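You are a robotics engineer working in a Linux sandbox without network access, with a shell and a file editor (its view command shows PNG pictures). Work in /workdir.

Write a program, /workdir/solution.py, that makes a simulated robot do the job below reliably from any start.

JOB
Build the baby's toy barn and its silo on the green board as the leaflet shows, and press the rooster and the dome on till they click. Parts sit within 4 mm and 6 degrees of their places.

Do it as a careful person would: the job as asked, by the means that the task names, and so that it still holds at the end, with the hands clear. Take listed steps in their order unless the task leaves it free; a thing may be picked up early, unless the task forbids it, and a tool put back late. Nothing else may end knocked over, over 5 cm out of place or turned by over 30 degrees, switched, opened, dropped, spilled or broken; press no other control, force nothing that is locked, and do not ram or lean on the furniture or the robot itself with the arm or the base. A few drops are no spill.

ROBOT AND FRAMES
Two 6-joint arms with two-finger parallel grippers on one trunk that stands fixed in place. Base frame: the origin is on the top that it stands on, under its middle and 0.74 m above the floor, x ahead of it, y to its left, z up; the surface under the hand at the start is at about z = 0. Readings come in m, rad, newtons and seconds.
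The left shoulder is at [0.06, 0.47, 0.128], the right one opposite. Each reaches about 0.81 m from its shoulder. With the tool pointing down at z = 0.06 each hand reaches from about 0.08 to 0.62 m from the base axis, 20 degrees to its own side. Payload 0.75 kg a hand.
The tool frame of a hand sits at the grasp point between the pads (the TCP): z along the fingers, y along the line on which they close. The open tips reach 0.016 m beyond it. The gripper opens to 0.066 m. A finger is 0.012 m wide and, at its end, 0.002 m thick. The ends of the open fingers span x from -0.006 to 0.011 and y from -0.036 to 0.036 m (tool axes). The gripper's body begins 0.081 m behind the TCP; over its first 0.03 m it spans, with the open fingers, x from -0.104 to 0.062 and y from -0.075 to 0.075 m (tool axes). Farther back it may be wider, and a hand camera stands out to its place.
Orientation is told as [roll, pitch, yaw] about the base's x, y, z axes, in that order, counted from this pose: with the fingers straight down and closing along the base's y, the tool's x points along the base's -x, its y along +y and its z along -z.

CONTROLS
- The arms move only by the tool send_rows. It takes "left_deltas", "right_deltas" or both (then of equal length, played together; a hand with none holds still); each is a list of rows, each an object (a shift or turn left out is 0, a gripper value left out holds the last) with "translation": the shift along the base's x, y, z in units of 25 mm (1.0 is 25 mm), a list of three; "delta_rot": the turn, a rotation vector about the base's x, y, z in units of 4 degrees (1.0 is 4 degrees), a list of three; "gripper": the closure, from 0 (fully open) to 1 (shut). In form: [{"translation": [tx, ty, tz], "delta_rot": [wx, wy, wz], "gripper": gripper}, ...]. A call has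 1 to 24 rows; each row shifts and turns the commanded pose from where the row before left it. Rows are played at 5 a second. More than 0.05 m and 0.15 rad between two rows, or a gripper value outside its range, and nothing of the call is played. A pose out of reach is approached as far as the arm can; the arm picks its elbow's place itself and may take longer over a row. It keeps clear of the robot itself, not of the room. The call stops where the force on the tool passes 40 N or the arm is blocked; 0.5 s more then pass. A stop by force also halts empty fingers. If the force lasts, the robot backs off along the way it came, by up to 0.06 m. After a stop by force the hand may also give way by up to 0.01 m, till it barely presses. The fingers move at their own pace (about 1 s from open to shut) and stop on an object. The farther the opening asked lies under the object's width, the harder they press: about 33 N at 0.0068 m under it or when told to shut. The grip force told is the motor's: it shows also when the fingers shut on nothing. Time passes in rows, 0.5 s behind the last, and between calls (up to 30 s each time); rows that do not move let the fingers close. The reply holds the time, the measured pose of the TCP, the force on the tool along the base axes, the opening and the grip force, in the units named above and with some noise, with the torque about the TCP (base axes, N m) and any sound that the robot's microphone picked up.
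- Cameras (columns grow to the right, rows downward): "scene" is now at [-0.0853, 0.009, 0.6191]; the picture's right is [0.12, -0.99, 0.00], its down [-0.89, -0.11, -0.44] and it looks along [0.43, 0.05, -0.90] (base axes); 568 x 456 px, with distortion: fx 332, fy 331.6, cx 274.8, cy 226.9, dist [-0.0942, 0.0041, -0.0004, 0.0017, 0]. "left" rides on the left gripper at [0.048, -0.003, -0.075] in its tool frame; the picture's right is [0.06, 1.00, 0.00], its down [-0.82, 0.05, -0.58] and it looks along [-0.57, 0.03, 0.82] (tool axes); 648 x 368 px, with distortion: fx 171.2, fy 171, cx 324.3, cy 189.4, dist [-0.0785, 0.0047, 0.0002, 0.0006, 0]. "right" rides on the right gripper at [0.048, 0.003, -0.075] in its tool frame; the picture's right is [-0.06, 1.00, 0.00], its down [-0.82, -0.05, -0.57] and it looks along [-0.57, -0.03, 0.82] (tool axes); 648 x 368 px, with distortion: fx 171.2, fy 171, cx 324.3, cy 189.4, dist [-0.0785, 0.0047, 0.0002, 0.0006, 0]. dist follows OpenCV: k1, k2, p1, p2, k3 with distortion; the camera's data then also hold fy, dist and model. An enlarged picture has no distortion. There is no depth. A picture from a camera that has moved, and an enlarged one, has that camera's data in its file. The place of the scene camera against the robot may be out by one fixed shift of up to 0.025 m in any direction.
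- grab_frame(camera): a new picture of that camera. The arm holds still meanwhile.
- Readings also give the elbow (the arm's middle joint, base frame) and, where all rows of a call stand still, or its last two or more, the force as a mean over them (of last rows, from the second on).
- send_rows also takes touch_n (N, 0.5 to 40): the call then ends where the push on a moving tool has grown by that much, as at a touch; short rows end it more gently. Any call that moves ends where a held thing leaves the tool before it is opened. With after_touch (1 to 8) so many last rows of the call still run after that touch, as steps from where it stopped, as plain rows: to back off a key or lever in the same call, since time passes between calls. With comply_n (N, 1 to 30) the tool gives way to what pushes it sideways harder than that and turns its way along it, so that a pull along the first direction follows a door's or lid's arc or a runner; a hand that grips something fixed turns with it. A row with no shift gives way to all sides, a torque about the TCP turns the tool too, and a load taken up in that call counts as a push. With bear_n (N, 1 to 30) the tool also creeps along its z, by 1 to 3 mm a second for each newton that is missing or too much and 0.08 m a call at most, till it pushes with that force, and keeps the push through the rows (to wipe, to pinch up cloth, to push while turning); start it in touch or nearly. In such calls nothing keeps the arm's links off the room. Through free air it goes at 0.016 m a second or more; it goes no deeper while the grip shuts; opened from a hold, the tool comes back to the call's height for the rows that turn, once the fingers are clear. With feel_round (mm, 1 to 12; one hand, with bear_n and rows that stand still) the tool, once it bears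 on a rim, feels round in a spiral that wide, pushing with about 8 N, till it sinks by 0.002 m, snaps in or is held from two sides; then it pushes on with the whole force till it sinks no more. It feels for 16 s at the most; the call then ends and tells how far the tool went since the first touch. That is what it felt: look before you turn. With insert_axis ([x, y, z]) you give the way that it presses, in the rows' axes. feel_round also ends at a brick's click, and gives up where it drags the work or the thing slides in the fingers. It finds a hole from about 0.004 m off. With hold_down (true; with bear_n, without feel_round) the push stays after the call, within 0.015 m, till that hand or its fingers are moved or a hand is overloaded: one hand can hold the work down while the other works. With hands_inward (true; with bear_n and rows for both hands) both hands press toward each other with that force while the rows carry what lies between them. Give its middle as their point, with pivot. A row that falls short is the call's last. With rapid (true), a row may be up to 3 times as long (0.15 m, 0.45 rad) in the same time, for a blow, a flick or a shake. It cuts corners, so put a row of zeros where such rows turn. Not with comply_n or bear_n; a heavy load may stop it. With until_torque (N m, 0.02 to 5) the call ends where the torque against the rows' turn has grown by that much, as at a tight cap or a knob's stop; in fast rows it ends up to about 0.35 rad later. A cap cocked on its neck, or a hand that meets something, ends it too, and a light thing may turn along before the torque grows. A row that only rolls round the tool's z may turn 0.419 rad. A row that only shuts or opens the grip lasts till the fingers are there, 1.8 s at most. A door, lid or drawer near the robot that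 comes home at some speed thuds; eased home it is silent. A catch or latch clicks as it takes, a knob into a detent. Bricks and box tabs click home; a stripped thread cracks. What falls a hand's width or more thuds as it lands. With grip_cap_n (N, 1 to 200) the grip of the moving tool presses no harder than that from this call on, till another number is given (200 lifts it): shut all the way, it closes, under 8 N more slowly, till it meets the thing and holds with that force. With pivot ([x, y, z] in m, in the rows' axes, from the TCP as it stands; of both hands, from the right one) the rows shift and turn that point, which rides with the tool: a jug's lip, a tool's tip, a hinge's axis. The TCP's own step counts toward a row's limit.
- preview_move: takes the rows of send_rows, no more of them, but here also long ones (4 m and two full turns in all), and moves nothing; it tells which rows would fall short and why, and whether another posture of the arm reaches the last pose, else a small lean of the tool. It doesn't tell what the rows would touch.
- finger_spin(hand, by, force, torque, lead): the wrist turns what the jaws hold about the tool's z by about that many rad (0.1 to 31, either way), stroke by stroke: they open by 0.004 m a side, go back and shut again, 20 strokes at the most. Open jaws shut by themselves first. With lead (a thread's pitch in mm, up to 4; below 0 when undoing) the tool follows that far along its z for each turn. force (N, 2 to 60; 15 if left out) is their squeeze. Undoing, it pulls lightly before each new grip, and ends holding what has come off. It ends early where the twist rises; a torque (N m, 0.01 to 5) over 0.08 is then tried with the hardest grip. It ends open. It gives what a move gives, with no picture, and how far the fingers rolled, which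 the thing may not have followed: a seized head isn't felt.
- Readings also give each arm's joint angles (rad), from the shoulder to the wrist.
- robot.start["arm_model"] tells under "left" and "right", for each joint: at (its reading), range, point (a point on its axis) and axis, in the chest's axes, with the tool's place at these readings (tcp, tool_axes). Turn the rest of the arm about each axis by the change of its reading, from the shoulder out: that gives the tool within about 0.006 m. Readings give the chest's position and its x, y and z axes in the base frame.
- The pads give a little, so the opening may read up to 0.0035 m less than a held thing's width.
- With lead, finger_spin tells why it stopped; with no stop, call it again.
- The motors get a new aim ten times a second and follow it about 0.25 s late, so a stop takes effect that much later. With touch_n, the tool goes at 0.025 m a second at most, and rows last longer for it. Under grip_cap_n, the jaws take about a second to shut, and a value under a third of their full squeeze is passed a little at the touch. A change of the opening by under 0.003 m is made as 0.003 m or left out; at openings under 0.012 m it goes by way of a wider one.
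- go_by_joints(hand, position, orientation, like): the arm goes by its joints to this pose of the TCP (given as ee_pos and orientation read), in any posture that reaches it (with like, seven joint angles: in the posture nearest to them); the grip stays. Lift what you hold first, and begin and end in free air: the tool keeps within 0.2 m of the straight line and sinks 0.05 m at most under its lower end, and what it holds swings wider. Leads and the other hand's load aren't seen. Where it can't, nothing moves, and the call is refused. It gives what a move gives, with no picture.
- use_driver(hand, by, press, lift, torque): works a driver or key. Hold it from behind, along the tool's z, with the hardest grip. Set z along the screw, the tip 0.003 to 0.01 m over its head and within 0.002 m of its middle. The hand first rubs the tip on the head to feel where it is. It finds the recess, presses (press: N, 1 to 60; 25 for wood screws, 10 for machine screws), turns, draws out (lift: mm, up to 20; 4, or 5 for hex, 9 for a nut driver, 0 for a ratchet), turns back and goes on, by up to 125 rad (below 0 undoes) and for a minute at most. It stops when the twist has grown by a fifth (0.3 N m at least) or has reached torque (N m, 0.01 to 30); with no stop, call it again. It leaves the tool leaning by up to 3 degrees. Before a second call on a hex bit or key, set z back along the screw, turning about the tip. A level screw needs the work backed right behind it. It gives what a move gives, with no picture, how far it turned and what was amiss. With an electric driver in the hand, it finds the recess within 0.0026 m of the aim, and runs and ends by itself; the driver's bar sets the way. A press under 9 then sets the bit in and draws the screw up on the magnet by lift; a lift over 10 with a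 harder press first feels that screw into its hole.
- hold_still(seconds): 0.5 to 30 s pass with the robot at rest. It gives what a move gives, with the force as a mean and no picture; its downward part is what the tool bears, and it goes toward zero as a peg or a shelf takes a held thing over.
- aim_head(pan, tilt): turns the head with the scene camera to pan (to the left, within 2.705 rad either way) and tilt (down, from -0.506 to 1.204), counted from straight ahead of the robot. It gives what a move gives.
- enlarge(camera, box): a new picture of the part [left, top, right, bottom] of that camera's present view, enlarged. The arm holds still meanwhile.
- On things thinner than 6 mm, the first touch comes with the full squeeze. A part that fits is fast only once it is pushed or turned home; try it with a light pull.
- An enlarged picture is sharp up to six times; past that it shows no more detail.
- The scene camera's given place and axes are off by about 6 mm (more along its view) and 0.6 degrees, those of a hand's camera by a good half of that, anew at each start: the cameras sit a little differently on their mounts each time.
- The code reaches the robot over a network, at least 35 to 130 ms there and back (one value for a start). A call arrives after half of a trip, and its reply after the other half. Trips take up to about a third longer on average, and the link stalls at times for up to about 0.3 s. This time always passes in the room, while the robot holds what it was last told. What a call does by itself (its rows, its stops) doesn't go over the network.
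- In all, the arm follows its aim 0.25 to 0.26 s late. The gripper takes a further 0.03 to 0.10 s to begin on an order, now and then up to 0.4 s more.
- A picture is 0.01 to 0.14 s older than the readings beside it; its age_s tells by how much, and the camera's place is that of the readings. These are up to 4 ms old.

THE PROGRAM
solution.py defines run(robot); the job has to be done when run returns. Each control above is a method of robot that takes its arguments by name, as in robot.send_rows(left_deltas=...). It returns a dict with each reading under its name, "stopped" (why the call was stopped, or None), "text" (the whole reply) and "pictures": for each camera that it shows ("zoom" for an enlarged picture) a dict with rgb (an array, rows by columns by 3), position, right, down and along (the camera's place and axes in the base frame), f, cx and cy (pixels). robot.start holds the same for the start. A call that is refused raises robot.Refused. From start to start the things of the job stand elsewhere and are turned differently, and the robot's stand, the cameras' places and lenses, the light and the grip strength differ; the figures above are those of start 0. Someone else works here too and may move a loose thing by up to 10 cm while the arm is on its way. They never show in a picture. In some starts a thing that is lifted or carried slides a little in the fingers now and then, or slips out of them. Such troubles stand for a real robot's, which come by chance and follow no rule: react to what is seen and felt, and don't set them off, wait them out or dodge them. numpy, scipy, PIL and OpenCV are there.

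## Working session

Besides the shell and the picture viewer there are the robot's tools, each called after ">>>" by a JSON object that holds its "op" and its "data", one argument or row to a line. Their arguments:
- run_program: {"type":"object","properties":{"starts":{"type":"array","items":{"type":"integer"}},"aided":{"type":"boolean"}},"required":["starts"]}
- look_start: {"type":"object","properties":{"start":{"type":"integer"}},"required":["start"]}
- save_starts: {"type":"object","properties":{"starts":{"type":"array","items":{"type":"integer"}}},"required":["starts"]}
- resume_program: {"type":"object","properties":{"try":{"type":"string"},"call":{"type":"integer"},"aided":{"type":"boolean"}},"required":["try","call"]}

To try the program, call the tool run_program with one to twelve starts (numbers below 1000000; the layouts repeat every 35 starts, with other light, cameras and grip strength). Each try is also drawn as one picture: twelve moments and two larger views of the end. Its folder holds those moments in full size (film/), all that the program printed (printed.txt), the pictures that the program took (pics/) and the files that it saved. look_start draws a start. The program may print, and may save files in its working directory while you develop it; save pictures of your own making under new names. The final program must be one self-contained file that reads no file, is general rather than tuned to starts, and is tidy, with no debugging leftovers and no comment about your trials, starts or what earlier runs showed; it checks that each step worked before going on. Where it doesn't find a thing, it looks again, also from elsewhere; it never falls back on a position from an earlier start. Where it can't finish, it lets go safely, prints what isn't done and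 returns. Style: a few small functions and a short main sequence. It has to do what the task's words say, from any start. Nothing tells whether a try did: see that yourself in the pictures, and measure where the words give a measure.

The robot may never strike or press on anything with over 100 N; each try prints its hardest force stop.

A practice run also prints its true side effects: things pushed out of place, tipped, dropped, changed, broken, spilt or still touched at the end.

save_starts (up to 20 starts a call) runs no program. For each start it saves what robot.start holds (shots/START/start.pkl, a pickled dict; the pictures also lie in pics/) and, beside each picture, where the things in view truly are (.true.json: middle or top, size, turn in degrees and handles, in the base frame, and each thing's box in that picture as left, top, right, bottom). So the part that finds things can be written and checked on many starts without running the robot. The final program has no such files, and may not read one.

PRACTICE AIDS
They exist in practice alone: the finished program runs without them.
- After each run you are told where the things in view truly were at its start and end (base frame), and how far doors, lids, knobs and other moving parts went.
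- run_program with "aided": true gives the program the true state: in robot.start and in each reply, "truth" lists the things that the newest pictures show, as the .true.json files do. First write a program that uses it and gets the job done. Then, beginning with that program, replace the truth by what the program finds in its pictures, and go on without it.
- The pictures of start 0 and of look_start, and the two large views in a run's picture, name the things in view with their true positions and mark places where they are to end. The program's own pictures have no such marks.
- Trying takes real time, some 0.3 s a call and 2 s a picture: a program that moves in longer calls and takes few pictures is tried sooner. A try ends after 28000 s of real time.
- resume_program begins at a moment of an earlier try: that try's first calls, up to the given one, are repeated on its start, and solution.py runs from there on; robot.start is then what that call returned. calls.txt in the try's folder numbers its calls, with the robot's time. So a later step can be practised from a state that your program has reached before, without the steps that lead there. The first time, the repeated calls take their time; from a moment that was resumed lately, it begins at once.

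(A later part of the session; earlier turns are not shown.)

```bash
cd /workdir; ls runs | tail -3; for d in $(ls -d runs/* | tail -2); do cat $d/printed.txt; done
```

```text
010_start29
011_start29
011_start6
S001 c9 board False [0. 0. 0.] yaw 0.0 pics 3 cpu 0.3
S002 c12 board True [237.9 -20.9  33.5] yaw -89.5 pics 1 cpu 0.4
level [ -0.6  -3.  -33.5   0.3  -0.1   0. ]
S003 c18 leaflet False [0. 0. 0.] yaw 0.0 pics 4 cpu 0.2
S004 c22 stand False [0. 0. 0.] yaw 0.0 pics 4 cpu 0.9
S005 c26 holder False [0. 0. 0.] yaw 0.0 pics 4 cpu 0.9
S006 c30 roof False [0. 0. 0.] yaw 0.0 pics 4 cpu 0.4
S007 c32 drum False [0. 0. 0.] yaw 0.0 pics 2 cpu 0.2
S008 c34 drum False [0. 0. 0.] yaw 0.0 pics 2 cpu 0.2
S009 c38 dome False [0. 0. 0.] yaw 0.0 pics 4 cpu 0.2
S010 c39 rooster False [0. 0. 0.] yaw 0.0 pics 1 cpu 0.3
S011 c45 leaflet False [0. 0. 0.] yaw 0.0 pics 4 cpu 0.4
S012 c49 stand False [0. 0. 0.] yaw 0.0 pics 4 cpu 0.9
S013 c53 holder False [0. 0. 0.] yaw 0.0 pics 4 cpu 3.7
S014 c54 roof True [ 383.2 -313.6   -4.8] yaw 90.2 pics 1 cpu 0.8
S015 c55 drum True [385.4 -60.2  -6.9] yaw -0.5 pics 1 cpu 0.3
S016 c56 drum True [ 131.5 -218.4   -6. ] yaw 1.2 pics 1 cpu 0.3
S017 c57 dome True [ 185.8 -322.9   -4.3] yaw 1.0 pics 1 cpu 0.1
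S018 c58 rooster True [ 495.9 -240.     4.6] yaw 91.4 pics 1 cpu 0.5
S019 c63 leaflet True [639.4 617.7   1.5] yaw 0.3 pics 3 cpu 0.7
S020 c64 stand True [312.6 225.2  -3.7] yaw -85.2 pics 1 cpu 1.3
S021 c65 holder True [357.6 368.6  -5.9] yaw 96.2 pics 1 cpu 1.3
missing []
L022 c71 t42 l cpu0.3 hand[-4.1 -13.9 -1.  -1.8 -0.2 -0.7] board[0. 0. 0. 0. 0. 0.]0.99/521
L023 c74 t46 l cpu0.3 hand[-1.  1.4 -1. -0. -0.6 0. ] board[0. -0.1 0.1 0.  0.  0. ]0.96/414
L024 c77 t49 l cpu0.2 hand[-1.1 -1. -0.6 0.1 -0.1 -0. ] board[0. -0. 0. 0. -0. -0.]0.94/523
L025 c80 t53 l cpu0.2 hand[-0.7 -0.6 -0.1 -0.1 -0.3 0. ] board[0.  0.1 0.  0.  0. -0. ]0.98/477
mount [-3.9 -0.4  2.5  0.   0.  -0. ] errors [ -5.7  -6.   -1.8  -0.8   1.5   0.    0.5   2.1  -3.6   2.4 -33.7   3.6  -0.2  -0.    0.9  -0.4   0.5  -1.4   1.3   0. ] [ 3.   2.2  2.3  4.5  3.3  5.2  8.1  8.6  8.   2.7  5.1 12.2  0.9  2.   1.1  1.1  1.6  5.5  5.7 12.1]
L026 c86 t66 r cpu0.3 hand[0.7 -8.6 1.3 0.9 3.1 -1.3] board[-0. 0. -0. -0. -0. 0.]0.91/523
L027 c89 t70 r cpu0.3 hand[-0.8 0.6 -0.5 -0.8 0.5 -0.2] board[0. -0. -0. 0. -0. 0.]1.00/459
L028 c92 t73 r cpu0.3 hand[-2. -1.1 -1.  0.2 -0.2 -0.2] board[0.  0.1 0.1 -0.  0.  0. ]0.97/553
L029 c95 t77 r cpu0.3 hand[1.2 -0.5 -0.2 0.3 0.2 0.1] board[0. 0. -0. -0. 0. -0.]1.00/516
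mount [ 3.3  1.9  2.  -0.   0.   0. ] errors [  5.9  -9.8  -1.    1.4  -1.5  -0.4 -12.5   9.9 -10.6  58.3  23.9  16.4  -0.3  -0.    0.4  -0.1   0.2   7.7   3.3   1.1] [ 2.9  1.9  2.3  4.4  3.3  5.2  7.8  8.3  8.8  3.   5.6 12.   0.9  2.   1.   1.   1.6  4.9  4.9 11.8]
S001 c10 board False [0. 0. 0.] yaw 0.0 pics 4 cpu 0.4
S002 c13 board True [238.1 -55.1  11.8] yaw -27.3 pics 1 cpu 0.3
level [  3.4   1.2 -10.3  -0.1   0.3  -0. ]
S003 c19 leaflet False [0. 0. 0.] yaw 0.0 pics 4 cpu 0.4
S004 c23 stand False [0. 0. 0.] yaw 0.0 pics 4 cpu 1.1
S005 c27 holder False [0. 0. 0.] yaw 0.0 pics 4 cpu 1.0
S006 c31 roof False [0. 0. 0.] yaw 0.0 pics 4 cpu 0.4
S007 c33 drum False [0. 0. 0.] yaw 0.0 pics 2 cpu 0.2
S008 c35 drum False [0. 0. 0.] yaw 0.0 pics 2 cpu 0.2
S009 c38 dome False [0. 0. 0.] yaw 0.0 pics 3 cpu 0.1
S010 c39 rooster False [0. 0. 0.] yaw 0.0 pics 1 cpu 0.3
S011 c45 leaflet False [0. 0. 0.] yaw 0.0 pics 4 cpu 0.9
S012 c49 stand False [0. 0. 0.] yaw 0.0 pics 4 cpu 1.2
S013 c53 holder False [0. 0. 0.] yaw 0.0 pics 4 cpu 1.7
S014 c54 roof True [ 446.4 -368.1   -1.8] yaw 53.2 pics 1 cpu 0.7
S015 c55 drum True [  51.6 -276.4   -3.7] yaw -0.6 pics 1 cpu 0.3
S016 c56 drum True [ 254.1 -453.8   -2.8] yaw -2.0 pics 1 cpu 0.3
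S017 c57 dome True [ 192.4 -612.9    0.9] yaw 0.9 pics 1 cpu 0.2
S018 c58 rooster True [ 221.8 -347.7    8.1] yaw 50.7 pics 1 cpu 0.5
S019 c64 leaflet True [572.8 456.1   0.8] yaw 41.9 pics 4 cpu 0.7
S020 c65 stand True [253.2 189.   -4.4] yaw -85.0 pics 1 cpu 1.3
S021 c66 holder True [238.  361.3  -4.9] yaw 109.5 pics 1 cpu 1.1
missing []
L022 c73 t44 l cpu0.3 hand[6.6 16.4 -6. -1.2 5.  4.1] board[-0. -0. 0. 0. -0. -0.]0.95/477
L023 c76 t47 l cpu0.3 hand[1. -0.2 1.6 -1.3 0.  0.4] board[-0.1 -0.  0.1 0. -0.  0. ]0.89/559
L024 c79 t50 l cpu0.3 hand[-0. -1.5 1.6 -0.1 0.3 -0. ] board[-0.  0. -0.1 -0. -0.  0. ]0.90/558
L025 c82 t55 l cpu0.3 hand[1.3 1.6 -0.8 -0.5 0.2 -0.2] board[-0.1 -0.  0.1 0.  0.  0. ]0.99/454
mount [ 2.2  0.7  3.7  0.  -0.  -0. ] errors [  7.   15.9  -1.4  -1.8   0.1   1.   33.8  -2.9   5.2 -88.9  -7.4 -44.5  -0.7   0.2   1.2  -0.2  -0.1  -6.1  -0.9  -6.7] [ 3.4  2.3  2.3  4.6  3.6  5.2  8.2  9.4  9.8  3.4  5.  12.4  1.1  2.   1.1  1.1  1.8  5.8  5.9 12.3]
L026 c88 t69 r cpu0.3 hand[10.5 7.3 0.9 -0.  2.4 -0. ] board[-0. -0. -0. 0. -0. -0.]0.97/435
L027 c91 t72 r cpu0.3 hand[0.1 -0.9 -2.3 0.1 0.6 0.1] board[-0. -0. 0. -0. -0. 0.]0.99/508
L028 c94 t74 r cpu0.3 hand[0.4 -0.4 0.4 -0.3 0.2 0.1] board[-0.  0.1 -0.1 0. -0. -0. ]0.98/464
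L029 c97 t77 r cpu0.3 hand[-0.1 -0.1 -0.3 -0.  0.1 0.1] board[0. -0.  0.1 -0.  0.  0. ]0.96/558
mount [-2.  -1.1  6.3 -0.   0.   0. ] errors [17.2  8.4 -1.8  0.6  1.  -0.1 -2.6 -5.1  4.8 27.4 23.1 11.   0.2 -0.1  0.9 -0.3  0.5 -5.5  2.8  2.3] [ 2.8  2.2  2.4  4.6  3.9  5.2  8.2  6.2  8.3  2.9  5.6 12.3  0.8  2.   1.3  1.4  1.5  6.   5.6 12.2]
```

```bash
cd /workdir; ls dev; wc -l dev/p*.py
```

```text
b6.pkl
bundle.py
cal29.pkl
cal29b.pkl
colstats.py
kin.py
lib.py
mk.sh
models.py
mont.py
p1_geometry.py
p2_models.py
p3_vision.py
p4_arm.py
p5_plan.py
p6_bench.py
sheet.py
t1.py
t2.py
t3.py
t4.py
t5.py
t6.py
t7.py
t8.py
t9.py
u1.py
u2.py
u3.py
u4.py
u5.py
u6.py
x_cal.py
x_debug.py
x_fric.py
x_pulse.py
x_survey.py
  190 dev/p1_geometry.py
  146 dev/p2_models.py
  244 dev/p3_vision.py
  232 dev/p4_arm.py
  237 dev/p5_plan.py
  189 dev/p6_bench.py
 1238 total
```

```bash
cd /workdir; cat dev/p1_geometry.py dev/p2_models.py dev/p3_vision.py
```

```text
"""Builds the toy barn and its silo on the green board, in the leaflet's order.

Every part has an edge model. The models are fitted to the pictures of the head and hand
cameras, which gives the true poses of hands, parts and places; the arms are steered by those.
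"""
import itertools
from collections import namedtuple
from operator import attrgetter

import cv2
import numpy as np
from scipy.linalg import block_diag
from scipy.spatial import ConvexHull
from scipy.spatial.transform import Rotation

MM, DEG = 0.001, np.pi / 180
X, Y, Z = np.eye(3)
RANDOM = np.random.default_rng(0)


# ---------------------------------------------------------------- poses

def unit(v):
    return v / np.maximum(np.linalg.norm(v, axis=-1, keepdims=True), 1e-12)


def pose(place=(0, 0, 0), axes=np.eye(3)):
    T = np.zeros(np.broadcast_shapes(np.shape(place)[:-1], np.shape(axes)[:-2]) + (4, 4))
    T[..., :3, :3], T[..., :3, 3], T[..., 3, 3] = axes, place, 1
    return T


def about(axis, angles):
    """The poses turned by these angles about an axis."""
    cross, angles = np.cross(np.eye(3), axis), np.asarray(angles)[..., None, None]
    return pose(axes=np.eye(3) + np.sin(angles) * cross + (1 - np.cos(angles)) * (cross @ cross))


def turn(rotvec):
    return pose(axes=Rotation.from_rotvec(rotvec).as_matrix())


def inverse(T):
    return np.linalg.inv(T)


def carry(T, points):
    return points @ T[..., :3, :3].swapaxes(-1, -2) + (T[:3, 3] if T.ndim == 2 else T[..., None, :3, 3])


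def moved(T, step):
    """T shifted by step[:3] and turned about its own origin by step[3:]."""
    return pose(T[:3, 3] + step[:3], turn(step[3:])[:3, :3] @ T[:3, :3])


def gap(goal, T):
    """The step that moves T to the goal."""
    return np.r_[goal[:3, 3] - T[:3, 3], Rotation.from_matrix(goal[:3, :3] @ T[:3, :3].T).as_rotvec()]


def raised(T, height):
    return pose(np.multiply.outer(height, Z)) @ T


def heading(T):
    return np.arctan2(T[1, 0], T[0, 0])


def spread(shift, angle):
    """A covariance from the uncertainty of a shift (mm) and of a turn (degrees), each per axis or for all."""
    return np.diag(np.r_[np.broadcast_to(shift, 3) * MM, np.broadcast_to(angle, 3) * DEG] ** 2)


def play(frame, pivot, shift, angle):
    """The covariance of a frame that may shift and turn this much in the axes of a pivot, and about it."""
    axes = pivot[:3, :3]
    lever = np.block([[axes, np.cross(axes.T, frame.place - pivot[:3, 3]).T], [np.zeros((3, 3)), axes]])
    return lever @ spread(shift, angle) @ lever.T


# ---------------------------------------------------------------- shapes (drawn in mm, kept in m)

GREEN, RED, WHITE, GREY, BLUE, YELLOW, WOOD, BLACK = range(8)


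def box(low, high):
    return np.array(list(itertools.product(*zip(low, high))), float)


def ring(radius, z, count=12):
    angles = np.arange(count) * 2 * np.pi / count
    return np.c_[radius * np.cos(angles), radius * np.sin(angles), np.full(count, z)]


class Shape:
    """Points along a thing's edges, each with its two faces' normals, and convex blocks that fill the thing."""

    def __init__(self, spacing=3.0):
        self.spacing = spacing
        self.edges = np.zeros((0, 13))      # point, two normals, two colours, rounding, is it sharp
        self.blocks = []                    # the planes of each block
        self.corners = []                   # the corners of each block

    def add(self, points, first, second, colour, beyond=None, rounding=0.0, sharp=True):
        facts = [colour, colour if beyond is None else beyond, rounding * MM, sharp]
        columns = [points * MM, unit(np.array(first, float)), unit(np.array(second, float)), facts]
        rows = np.hstack([np.broadcast_to(c, (len(points), np.shape(c)[-1])) for c in columns])
        self.edges = np.vstack([self.edges, rows])

    def edge(self, a, b, first, second, colour, spacing=None, **more):
        count = max(2, round(np.linalg.norm(b - a) / (spacing or self.spacing)))
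        self.add(a + np.outer((np.arange(count) + 0.5) / count, b - a), first, second, colour, **more)

    def block(self, corners):
        corners = np.array(corners, float) * MM
        hull = ConvexHull(corners)
        self.blocks.append(np.unique(hull.equations.round(6), axis=0))
        self.corners.append(corners[hull.vertices])

    def prism(self, outline, low, high, colour, axes=np.eye(3), **more):
        """The edges of an anticlockwise outline drawn out from low to high along the last of the axes."""
        outline = np.array(outline, float)
        sides = np.roll(outline, -1, 0) - outline
        normals = unit(np.c_[sides[:, 1], -sides[:, 0]]) @ axes[:2]
        bottom, top = (outline @ axes[:2] + level * axes[2] for level in (low, high))
        for i in range(len(outline)):
            j = (i + 1) % len(outline)
            self.edge(bottom[i], bottom[j], -axes[2], normals[i], colour, **more)
            self.edge(top[i], top[j], axes[2], normals[i], colour, **more)
            if sides[i, 0] * sides[j, 1] > sides[i, 1] * sides[j, 0]:
                self.edge(bottom[j], top[j], normals[i], normals[j], colour, **more)

    def cuboid(self, low, high, colour, **more):
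        (a, b, c), (d, e, f) = low, high
        self.prism([(a, b), (d, b), (d, e), (a, e)], c, f, colour, **more)
        self.block(box(low, high))

    def lathe(self, profile, colour, centre=(0, 0, 0), count=60):
        """A turned shape; the profile lists (radius, height) upward along the outside."""
        profile = np.array(profile, float)
        sides = np.diff(profile, axis=0)
        normals = unit(np.c_[sides[:, 1], -sides[:, 0]])
        half = turn(np.pi / count * Z)[:3, :3]
        for i, normal in enumerate(normals):
            steps = max(1, round(np.linalg.norm(sides[i]) / min(self.spacing, 2)))
            faces = ring(*normal, count)
            for k in range(steps if abs(normal[0]) > 0.01 else 0):
                radius, z = profile[i] + sides[i] * (k + 0.5) / steps
                self.add(ring(radius, z, count) + centre, faces @ half, faces @ half.T, colour, sharp=False)
            if i:
                many = int(np.clip(2 * np.pi * profile[i, 0] / self.spacing, 20, count))
                self.add(ring(*profile[i], many) + centre, ring(*normals[i - 1], many), ring(*normal, many),
                         colour, sharp=normals[i - 1] @ normal < 0.5)

    def paint(self, outline, normal, colour, beyond):
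        """The border of a patch of colour; it runs anticlockwise about the face's normal."""
        outline = np.array(outline, float)
        for a, b in zip(outline, np.roll(outline, -1, 0)):
            out = 0.02 * unit(np.cross(b - a, normal))
            self.edge(a, b, normal - out, normal + out, colour, beyond=beyond)


class Frame:
    """A pose that may ride on another one, with the shape of the thing that is there."""

    def __init__(self, T, parent=None, shape=None, name=""):
        self.T, self.parent, self.shape, self.name = T, parent, shape, name

    @property
    def world(self):
        return self.T if self.parent is None else self.parent.world @ self.T

    @world.setter
    def world(self, T):
        self.T = T if self.parent is None else inverse(self.parent.world) @ T

    @property
    def place(self):
        return self.world[:3, 3]

    def attach(self, parent):
        world, self.parent = self.world, parent
        self.world = world

    @property
    def corners(self):
        return carry(self.world, np.vstack(self.shape.corners))

    def rides_on(self, other):
        return self is other or (self.parent is not None and self.parent.rides_on(other))


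# ---------------------------------------------------------------- the toy

ACROSS_Y, ACROSS_X = np.array([X, Z, -Y]), np.array([Y, Z, X])
SOCKETS = [(-110, 48), (-110, -48), (30, 48), (30, -48)]
BARN, PEG, PEG_TOP = np.array([-40, 0, 0]) * MM, np.array([100, 0, 0]) * MM, 130 * MM


def board_shape():
    shape = Shape(5)
    shape.prism([(-145, -80), (145, -80), (145, 80), (-145, 80)], 0, 20, GREEN)
    shape.block(box((-145, -80, 0), (145, 80, 18)))
    for (x, y), (out, along) in itertools.product(SOCKETS, ((X, Y), (Y, X), (-X, Y), (-Y, X))):
        middle = np.array([x, y, 18.5]) + 10.5 * out
        shape.edge(middle - 10.5 * along, middle + 10.5 * along, Z - out, -out, GREEN, spacing=1.5)
    shape.spacing = 2
    shape.lathe([(5, 20), (5, 129), (4, 130), (0, 130)], WOOD, PEG / MM, 24)
    shape.block(np.vstack([ring(5, 20), ring(5, 130)]) + PEG / MM)
    return shape


def post_shape():
    shape, outline = Shape(3), []
    for quarter in range(4):
        spin = turn(quarter * 90 * DEG * Z)
        outline += [spin[:2, :2] @ p for p in [(5.2, -3.55), (5.2, 3.55), (10, 3.55), (10, 10), (3.55, 10)]]
        shape.block(carry(spin, box((3.55, 3.55, 0), (10, 10, 99))))
    shape.block(box((-5.2, -5.2, 0), (5.2, 5.2, 99)))
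    shape.prism(outline, 0, 99, WHITE, rounding=1.0)
    return shape


def holder_shape():
    shape = Shape(5)
    shape.cuboid((-35, -110, 0), (35, 110, 19), WOOD)
    return shape


def wall_shape(half, windows):
    shape = Shape(3)
    shape.prism([(-half, 0), (half, 0), (half, 84), (-half, 84)], -3, 3, RED, ACROSS_Y, rounding=0.8)
    if windows:
        shape.block(box((-half, -3, 0), (half, 3, 84)))
        frames = [(x - 13.8, x + 13.8, 34.2, 64.2) for x in windows]
    else:
        doorway = (abs(shape.edges[:, 0]) < 31 * MM) & (shape.edges[:, 2] < MM)
        shape.edges = shape.edges[~doorway]
        for low, high in (((-half, -3, 0), (-25, 3, 84)), ((25, -3, 0), (half, 3, 84)), ((-25, -3, 58), (25, 3, 84))):
            shape.block(box(low, high))
        frames = [(-31.2, 31.2, 0, 64.2)]
    for a, b, low, high in frames:
        outline = np.array([(a, -3.3, low), (b, -3.3, low), (b, -3.3, high), (a, -3.3, high)])
        shape.paint(outline, -Y, WHITE, RED)
        shape.paint(outline * (-1, -1, 1), Y, WHITE, RED)
    shape.edges = shape.edges[(shape.edges[:, 9] == RED) | (shape.edges[:, 2] > MM / 2)]
    return shape


def stand_shape():
    shape = Shape(6)
    shape.cuboid((-70, -97, 0), (70, 97, 8), WOOD)
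    for slot, side in itertools.product((-75, -25, 25, 75), (-12, 4)):
        shape.cuboid((-70, slot + side, 8), (70, slot + side + 8, 22), WOOD)
    return shape


def roof_shape():
    shape = Shape(4)
    gable = [(-64.7, 0), (64.7, 0), (64.7, 6), (42, 42), (0, 60), (-42, 42), (-64.7, 6)]
    shape.prism(gable, -87, 87, GREY, ACROSS_X)
    shape.block([(x, y, z) for x in (-87, 87) for y, z in gable])
    shape.edges[shape.edges[:, 2] < MM / 10, 9:11] = WHITE
    shape.spacing = 2
    shape.cuboid((-15, -15, 50), (15, 15, 86), WHITE, rounding=1.0)
    shape.spacing = 1
    shape.lathe([(2.8, 86), (2.8, 96.4), (2.2, 97), (0, 97)], WOOD, count=24)
    shape.block(np.vstack([ring(2.8, 86, 6), ring(2.8, 97, 6)]))
    return shape


def rooster_shape():
    shape = Shape(1.5)
    body = [(-6.3, 18), (5.3, 17.3), (13, 23), (14.4, 30.3), (14.5, 44), (11.3, 46.8), (8, 44), (5.9, 34),
            (-7.3, 33.5), (-11, 44), (-18, 46.7), (-23.5, 42), (-23.7, 33.4)]
    shape.prism(body, -2.5, 2.5, YELLOW, ACROSS_Y, rounding=0.3)
    for piece in ((0, 1, 2, 3, 7, 8), (3, 4, 5, 6, 7), (0, 8, 9, 10, 11, 12)):
        shape.block([(body[i][0], y, body[i][1]) for i in piece for y in (-2.5, 2.5)])
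    shape.prism([(14.4, 45.4), (15.2, 49.6), (11.4, 51.5), (6.6, 49.8), (8.4, 45.4)], -2, 2, RED, ACROSS_Y)
    shape.lathe([(9 - 1e-3, 0), (9, 0), (9, 12), (4, 18.5)], YELLOW, count=40)
    shape.block(np.vstack([ring(9, 0), ring(9, 12), ring(4, 18.5)]))
    return shape


def drum_shape():
    shape = Shape(3)
    shape.lathe([(0, 0), (23.8, 0), (25, 1.2), (25, 46.8), (23.8, 48), (6.6, 48), (5.4, 45)], BLUE)
    shape.block(np.vstack([ring(25, 0.5, 16), ring(25, 47.5, 16)]))
    return shape


def dome_shape():
    shape, angles = Shape(3), np.linspace(0, np.pi / 2, 16)
    profile = [(0, 0), (26, 0)] + list(zip(26 * np.cos(angles), 13 + 21 * np.sin(angles)))
    shape.lathe(profile, WHITE, count=90)
    shape.block(np.vstack([ring(*profile[i]) for i in (1, 2, 6, 10, 14)]))
    return shape


def finger_shape(side):
    """One finger in the tool's axes, with its pad at y = 0."""
    shape, mirror = Shape(1.5), np.array([1, side, 1])
    front, back = np.array([7.8, 0, 16]), np.array([-2.1, 0, 16])
    ridge, spine = np.array([2.04, 4.32, -10]), np.array([-3.54, 1, -10])
    for a, b, first, second in ((front, back, Z, -Y),
                                (front + 2 * Y, front + 2 * Y + 2 * ridge, np.cross(ridge, Y), np.cross(X, ridge)),
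                                (back, back + 3 * spine, np.cross(Y, spine), np.cross(spine, X))):
        shape.edge(a * mirror, b * mirror, first * mirror, second * mirror, BLACK)
    tip = [front, back, front + 2 * Y, back + 2 * Y]
    shape.block(np.array(tip + [(22, 5, -45), (22, 29, -45), (-24, 5, -45), (-24, 20, -45)]) * mirror)
    shape.block(box((-26, 5, -81), (30, 42, -40)) * mirror)
    return shape


def leaflet_shape():
    shape = Shape(10)
    slope = np.array([X, [0, 0.454, 0.891], [0, -0.891, 0.454]])
    shape.prism([(-210, 0), (210, 0), (210, 297), (-210, 297)], -1, 0, WHITE, slope)
    shape.block([(x, y, z) for x in (-210, 210) for y, z in ((0, 0), (135, 265), (193, 0))])
    return shape


def fixtures_shape():
    """The camera mast and the feet of the arms, in the base frame."""
    shape = Shape()
    shape.block(np.vstack([box((-40, -35, 0), (35, 35, 0)), box((-170, -40, 700), (-50, 40, 700))]))
    shape.block(np.vstack([ring(60, 0, 8), ring(50, 30, 8)]))
    for side in (1, -1):
        shape.block(np.vstack([ring(105, 0, 8), ring(75, 80, 8)]) + (60, 470 * side, 0))
    return shape


SHAPES = {"leaflet": leaflet_shape(), "board": board_shape(), "post": post_shape(), "holder": holder_shape(), "stand": stand_shape(),
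          "window wall": wall_shape(64.3, (-26.2, 26.2)), "end wall": wall_shape(42.3, (0,)),
          "door wall": wall_shape(64.3, ()), "roof": roof_shape(), "rooster": rooster_shape(),
          "drum": drum_shape(), "dome": dome_shape()}


# ---------------------------------------------------------------- pictures

def ramp(value, none, full):
    return np.clip((value - none) / (full - none), 0, 1)


class View:
    """An undistorted picture: what colours it shows where, and the frame of its camera."""

    def __init__(self, picture, camera):
        self.camera, self.rgb = camera, picture["rgb"]
        self.f, self.centre = picture["f"], np.array([picture["cx"], picture["cy"]]) - 0.5
        self.size = np.array(self.rgb.shape[1::-1])
        logs = np.log(cv2.GaussianBlur(self.rgb.astype(np.float32), (0, 0), 0.8) + 6)
        light, red, blue = logs.mean(2), logs[..., 0] - logs[..., 1], logs[..., 2] - logs[..., 1]
        self.tones = np.dstack([light, red, blue])
        plain = ramp(blue, -0.36, -0.24) * ramp(blue, 0.2, 0.1) * ramp(red, 0.26, 0.17) * ramp(red, -0.22, -0.12)
        self.colours = np.dstack([
            ramp(red, -0.02, -0.16) * ramp(blue, -0.1, -0.22),
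            ramp(red, 0.5, 0.75),
            plain * ramp(light, 3.9, 4.3),
            plain * ramp(light, 3.5, 3.85) * ramp(light, 5.0, 4.8) * ramp(blue, -0.24, -0.12),
            ramp(blue, 0.08, 0.2) * ramp(red, -0.06, -0.18),
            ramp(blue, -0.8, -1.0) * ramp(red, 0.6, 0.45) * ramp(red, 0.0, 0.1),
            ramp(blue, -0.3, -0.5) * ramp(red, 0.6, 0.45) * ramp(red, 0.0, 0.12),
            ramp(light, 4.25, 3.95) * ramp(red, 0.6, 0.45)]).astype(np.float32)

    def project(self, points):
        local = carry(inverse(self.camera.world), points)
        depth = np.maximum(local[..., 2:], 1e-3)
        return local[..., :2] / depth * self.f + self.centre, depth[..., 0]

    def covers(self, pixels, margin=4):
        return np.all((pixels > margin) & (pixels < self.size - 1 - margin), axis=-1)

    def point_at(self, pixel, height):
        """Where the ray through a pixel meets a level plane."""
        T = self.camera.world
        ray = T[:3, :3] @ np.r_[(np.array(pixel) - self.centre) / self.f, 1]
        return T[:3, 3] + ray * (height - T[2, 3]) / ray[2]


def hidden(eye, points, frame, margin):
    """Which points lie behind or in the blocks of a frame, when those are grown by a margin."""
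    back = inverse(frame.world)
    eye, points = carry(back, eye), carry(back, points)
    result = np.zeros(len(points), bool)
    for planes in frame.shape.blocks:
        start = planes[:, :3] @ eye + planes[:, 3] - margin
        end = points @ planes[:, :3].T + planes[:, 3] - margin
        crossing = start / np.where(abs(start - end) < 1e-12, 1e-12, start - end)
        enter = np.where((start > 0) & (end <= 0), crossing, 0).max(1)
        leave = np.where((start <= 0) & (end > 0), crossing, 1).min(1)
        result |= (enter < leave) & ~((start > 0) & (end > 0)).any(1)
    return result


class Trace:
    """The edge points of one thing that a view should show."""

    def __init__(self, view, thing, others):
        self.view, self.thing = view, thing
        T, eye, edges = thing.world, view.camera.place, thing.shape.edges
        rays = unit(edges[:, :3] - carry(inverse(T), eye))
        facing = -np.c_[(edges[:, 3:6] * rays).sum(1), (edges[:, 6:9] * rays).sum(1)]
        outline = (facing > 0).sum(1) == 1
        keep = outline | ((facing.min(1) > 0.12) & (edges[:, 12] > 0))
        edges, facing, outline = edges[keep], facing[keep], outline[keep]
        first, second = edges[:, 3:6], edges[:, 6:9]
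        across = unit(second * abs(facing[:, :1]) + np.where(outline, 1, -1)[:, None] * first * abs(facing[:, 1:]))
        bulge = np.where(outline[:, None], across, unit(first + second))
        inset = (first + second) / (1.001 + (first * second).sum(1, keepdims=True))
        points = carry(T, edges[:, :3] + edges[:, 11:12] * (bulge - inset))
        pixels, depth = view.project(points)
        keep = view.covers(pixels) & (depth > 0.02)
        for other in [thing] + [o for o in others if o is not thing]:
            if keep.any():
                keep[keep] = ~hidden(eye, points[keep], other, (-0.7 if other is thing else 0.5) * MM)
        self.points, self.pixels, self.depth, self.outline = points[keep], pixels[keep], depth[keep], outline[keep]
        self.normals = unit(across[keep] @ T[:3, :3].T @ view.camera.world[:3, :2])
        self.inner, self.outer = edges[keep, 9:11].astype(int).T
        upward = (first - second)[keep] @ T[2, :3]
        self.shading = np.where(~self.outline & (abs(upward) > 0.6), np.sign(upward), 0)

    def motion(self, frame):
        """How each point's pixel moves with a step of the frame."""
        sign = int(self.thing.rides_on(frame)) - int(self.view.camera.rides_on(frame))
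        if not sign:
            return np.zeros((len(self.points), 2, 6))
        axes = self.view.camera.world[:3, :3].T
        slopes = ((self.pixels - self.view.centre) / self.view.f)[:, :, None]
        shift = (axes[:2] - slopes * axes[2]) * (sign * self.view.f / self.depth)[:, None, None]
        return np.concatenate([shift, np.cross((self.points - frame.place)[:, None], shift)], axis=2)

    def agreement(self, pixels, reach, chosen=slice(None)):
        """From 0 to 1: how much the picture at these pixels looks like each point's edge."""
        view, step = self.view, self.normals[chosen] * reach
        (u, v), (s, t) = (np.moveaxis(np.clip(np.rint(p), 0, view.size - 1).astype(int), -1, 0)
                          for p in (pixels - step, pixels + step))
        change = view.tones[v, u] - view.tones[t, s]
        contrast = np.linalg.norm(change, axis=-1)
        inside, outside = view.colours[v, u, self.inner[chosen]], view.colours[t, s, self.outer[chosen]]
        likeness = inside * np.where(self.outline[chosen], 1 - 0.4 * outside, outside)
        return likeness * contrast / (contrast + 0.12) * (change[..., 0] * self.shading[chosen] >= 0)

    def offsets(self, reach):
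        """How far along its normal each point's edge is found (pixels), and how clear it is."""
        steps = np.arange(-reach - 1, reach + 1.01, 0.5)
        line = self.pixels[:, None] + steps[:, None] * self.normals[:, None]
        along = self.normals[:, None, ::-1] * [-1, 1]
        tones = sum(cv2.remap(self.view.tones, (line + k * along).astype(np.float32), None, cv2.INTER_LINEAR,
                              borderMode=cv2.BORDER_REPLICATE) for k in (-1.5, 0, 1.5)) / 3
        slope = np.linalg.norm(np.gradient(np.exp(tones[..., :1] - 4.6) * (1 + tones * [0, 1, 1]), axis=1), axis=-1)
        peak = np.pad((slope[:, 1:-1] > slope[:, :-2]) & (slope[:, 1:-1] >= slope[:, 2:]), ((0, 0), (1, 1)))
        clear = self.agreement(line.swapaxes(0, 1), 2.0).T * peak * (slope > 0.008)
        best = np.clip((clear * np.exp(-0.5 * (steps / reach) ** 2)).argmax(1), 1, len(steps) - 2)
        rows = np.arange(len(best))
        before, here, after = (slope[rows, best + k] for k in (-1, 0, 1))
        fine = np.clip(0.5 * (before - after) / np.minimum(before - 2 * here + after, -1e-9), -1, 1)
        return steps[best] + 0.5 * fine, clear[rows, best] * (clear[rows, best] > 0.15)


def traces_of(views, things, others):
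    traces = [Trace(view, thing, others) for view in views for thing in things]
    return [trace for trace in traces if len(trace.points) >= 4]


def search(views, things, others, frame, prior, rounds=7, tries=300):
    """Moves a frame, within its uncertainty, to where the things' edges agree best with the pictures."""
    traces = [t for t in traces_of(views, things, others) if t.motion(frame).any()]
    if not traces:
        return 0.0
    share = min(1.0, 400 / sum(len(t.points) for t in traces))
    picks = [RANDOM.permutation(len(t.points))[:int(len(t.points) * share) + 1] for t in traces]
    motions = [t.motion(frame)[pick] for t, pick in zip(traces, picks)]
    mean, covariance, weight = np.zeros(6), prior * 1.5, np.linalg.inv(prior)
    for _ in range(rounds):
        steps = np.vstack([mean, RANDOM.multivariate_normal(mean, covariance, tries, method="eigh")])
        scores = []
        for trace, pick, motion in zip(traces, picks, motions):
            shifts = (motion @ steps.T).transpose(2, 0, 1)
            reach = np.clip(0.5 * (shifts * trace.normals[pick]).sum(2).std(0), 1.5, 12)[:, None]
            scores.append(trace.agreement(trace.pixels[pick] + shifts, reach, pick))
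        score = np.hstack(scores).mean(1) - 0.002 * ((steps @ weight) * steps).sum(1)
        best = steps[np.argsort(-score)[:tries // 12]]
        mean, covariance = best.mean(0), 0.75 * np.cov(best.T) + 0.25 * covariance
    frame.world = moved(frame.world, mean)
    return score.max()


def refine(views, things, others, priors, anchors=None, reaches=(5, 3, 2, 2)):
    """Fits the frames in priors (frame: covariance) to the edges nearby; gives their covariances."""
    frames = list(priors)
    anchors = anchors or {frame: frame.T for frame in frames}
    information = np.zeros((6 * len(frames),) * 2)
    for reach in reaches:
        rows, misses, weights = [np.zeros((0, len(information)))], [[]], [[]]
        for trace in traces_of(views, things, others):
            offsets, clear = trace.offsets(reach)
            rows.append(np.hstack([np.einsum("ni,nij->nj", trace.normals, trace.motion(f)) for f in frames]))
            misses.append(offsets)
            weights.append(clear / (1 + (trace.view.f * 0.3 * MM / trace.depth) ** 2))
        rows, misses, weights = np.vstack(rows), np.concatenate(misses), np.concatenate(weights)
        belief, pull = np.zeros_like(information), np.zeros(len(information))
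        for i, frame in enumerate(frames):
            own = slice(6 * i, 6 * i + 6)
            anchor = anchors[frame] if frame.parent is None else frame.parent.world @ anchors[frame]
            belief[own, own] = np.linalg.inv(priors[frame])
            pull[own] = belief[own, own] @ gap(anchor, frame.world)
        step = np.zeros(len(information))
        for scale in (1.0, 0.6, 0.4, 0.4):
            trust = weights / (1 + ((misses - rows @ step) / (scale * reach)) ** 2) ** 2
            information = rows.T @ (rows * trust[:, None]) + belief
            step = np.linalg.solve(information, rows.T @ (trust * misses) + pull)
        for i, frame in enumerate(frames):
            frame.world = moved(frame.world, step[6 * i:6 * i + 6])
    covariance = np.linalg.inv(information)
    return {frame: covariance[6 * i:6 * i + 6, 6 * i:6 * i + 6] for i, frame in enumerate(frames)}


def support(views, thing, others):
    """The share of a thing's visible edge points that the pictures bear out, and their number."""
    found = [np.zeros(0, bool)]
    for trace in traces_of(views, [thing], others):
        offsets, clear = trace.offsets(3)
        found.append((clear > 0) & (abs(offsets) < 1 + trace.view.f * 0.4 * MM / trace.depth))
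    found = np.concatenate(found)
    return found.sum() / max(len(found), 1), len(found)


def silhouette(view, things, scale=1.0):
    """A mask of where the things lie in a view."""
    mask = np.zeros(np.rint(view.size[::-1] * scale).astype(int), np.uint8)
    for thing in things:
        for corners in thing.shape.corners:
            pixels, depth = view.project(carry(thing.world, corners))
            if depth.min() > 0.02:
                cv2.fillConvexPoly(mask, cv2.convexHull(np.rint((pixels + 0.5) * scale - 0.5).astype(np.int32)), 1)
    return mask


def guesses(view, root, members, colour, rests, known):
    """Poses of a frame on the table at which its members cover a patch of their colour, the likeliest first."""
    patch = view.colours[..., colour] * (1 - cv2.dilate(silhouette(view, known), np.ones((3, 3), np.uint8)))
    _, _, facts, centres = cv2.connectedComponentsWithStats((patch > 0.5).astype(np.uint8))
    root.world = np.eye(4)
    corners = np.vstack([member.corners for member in members])
    middle, size = (corners.min(0) + corners.max(0)) / 2, np.linalg.norm(np.ptp(corners, axis=0))
    places, found = [], []
    for blob in 1 + np.argsort(-facts[1:, cv2.CC_STAT_AREA])[:40]:
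        place = view.point_at(centres[blob], middle[2])
        span = size * view.f / view.project(place)[1]
        if (len(places) == 5 or facts[blob, cv2.CC_STAT_AREA] < (span / 12) ** 2 or not on_table(place)
                or any(np.linalg.norm(place - other) < size / 3 for other in places)):
            continue
        places.append(place)
        scale = min(1.0, 60 / span)
        small = cv2.resize(patch, np.rint(view.size * scale).astype(int), interpolation=cv2.INTER_AREA)
        for rest in rests:
            height = carry(rest, middle)[2]
            centre = view.point_at(centres[blob], height)
            root.world = pose(centre - carry(rest, middle)) @ rest
            mask = silhouette(view, members, scale)
            if mask.sum() > 8:
                score, shift = best_shift(small, mask, int(span * scale / 2))
                found.append((score, pose(view.point_at(centres[blob] + shift / scale, height) - centre) @ root.world))
    return [T for score, T in sorted(found, key=lambda guess: -guess[0]) if score > 0.15]


def best_shift(patch, mask, reach):
    """The shift of a mask by which it covers the patch best and its surroundings least, and how well."""
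    mask, patch = np.pad(mask, reach + 3), np.pad(patch, reach + 3)
    band = cv2.dilate(mask, np.ones((7, 7), np.uint8))
    x, y, w, h = cv2.boundingRect(band)
    kernel = (mask / mask.sum() - 0.8 * (band - mask) / (band - mask).sum())[y:y + h, x:x + w].astype(np.float32)
    scores = cv2.matchTemplate(patch[y - reach:y + h + reach, x - reach:x + w + reach], kernel, cv2.TM_CCORR)
    _, score, _, place = cv2.minMaxLoc(scores)
    return score, np.array(place) - reach


def on_table(place):
    return -0.06 < place[0] < 0.72 and abs(place[1]) < 0.76
```

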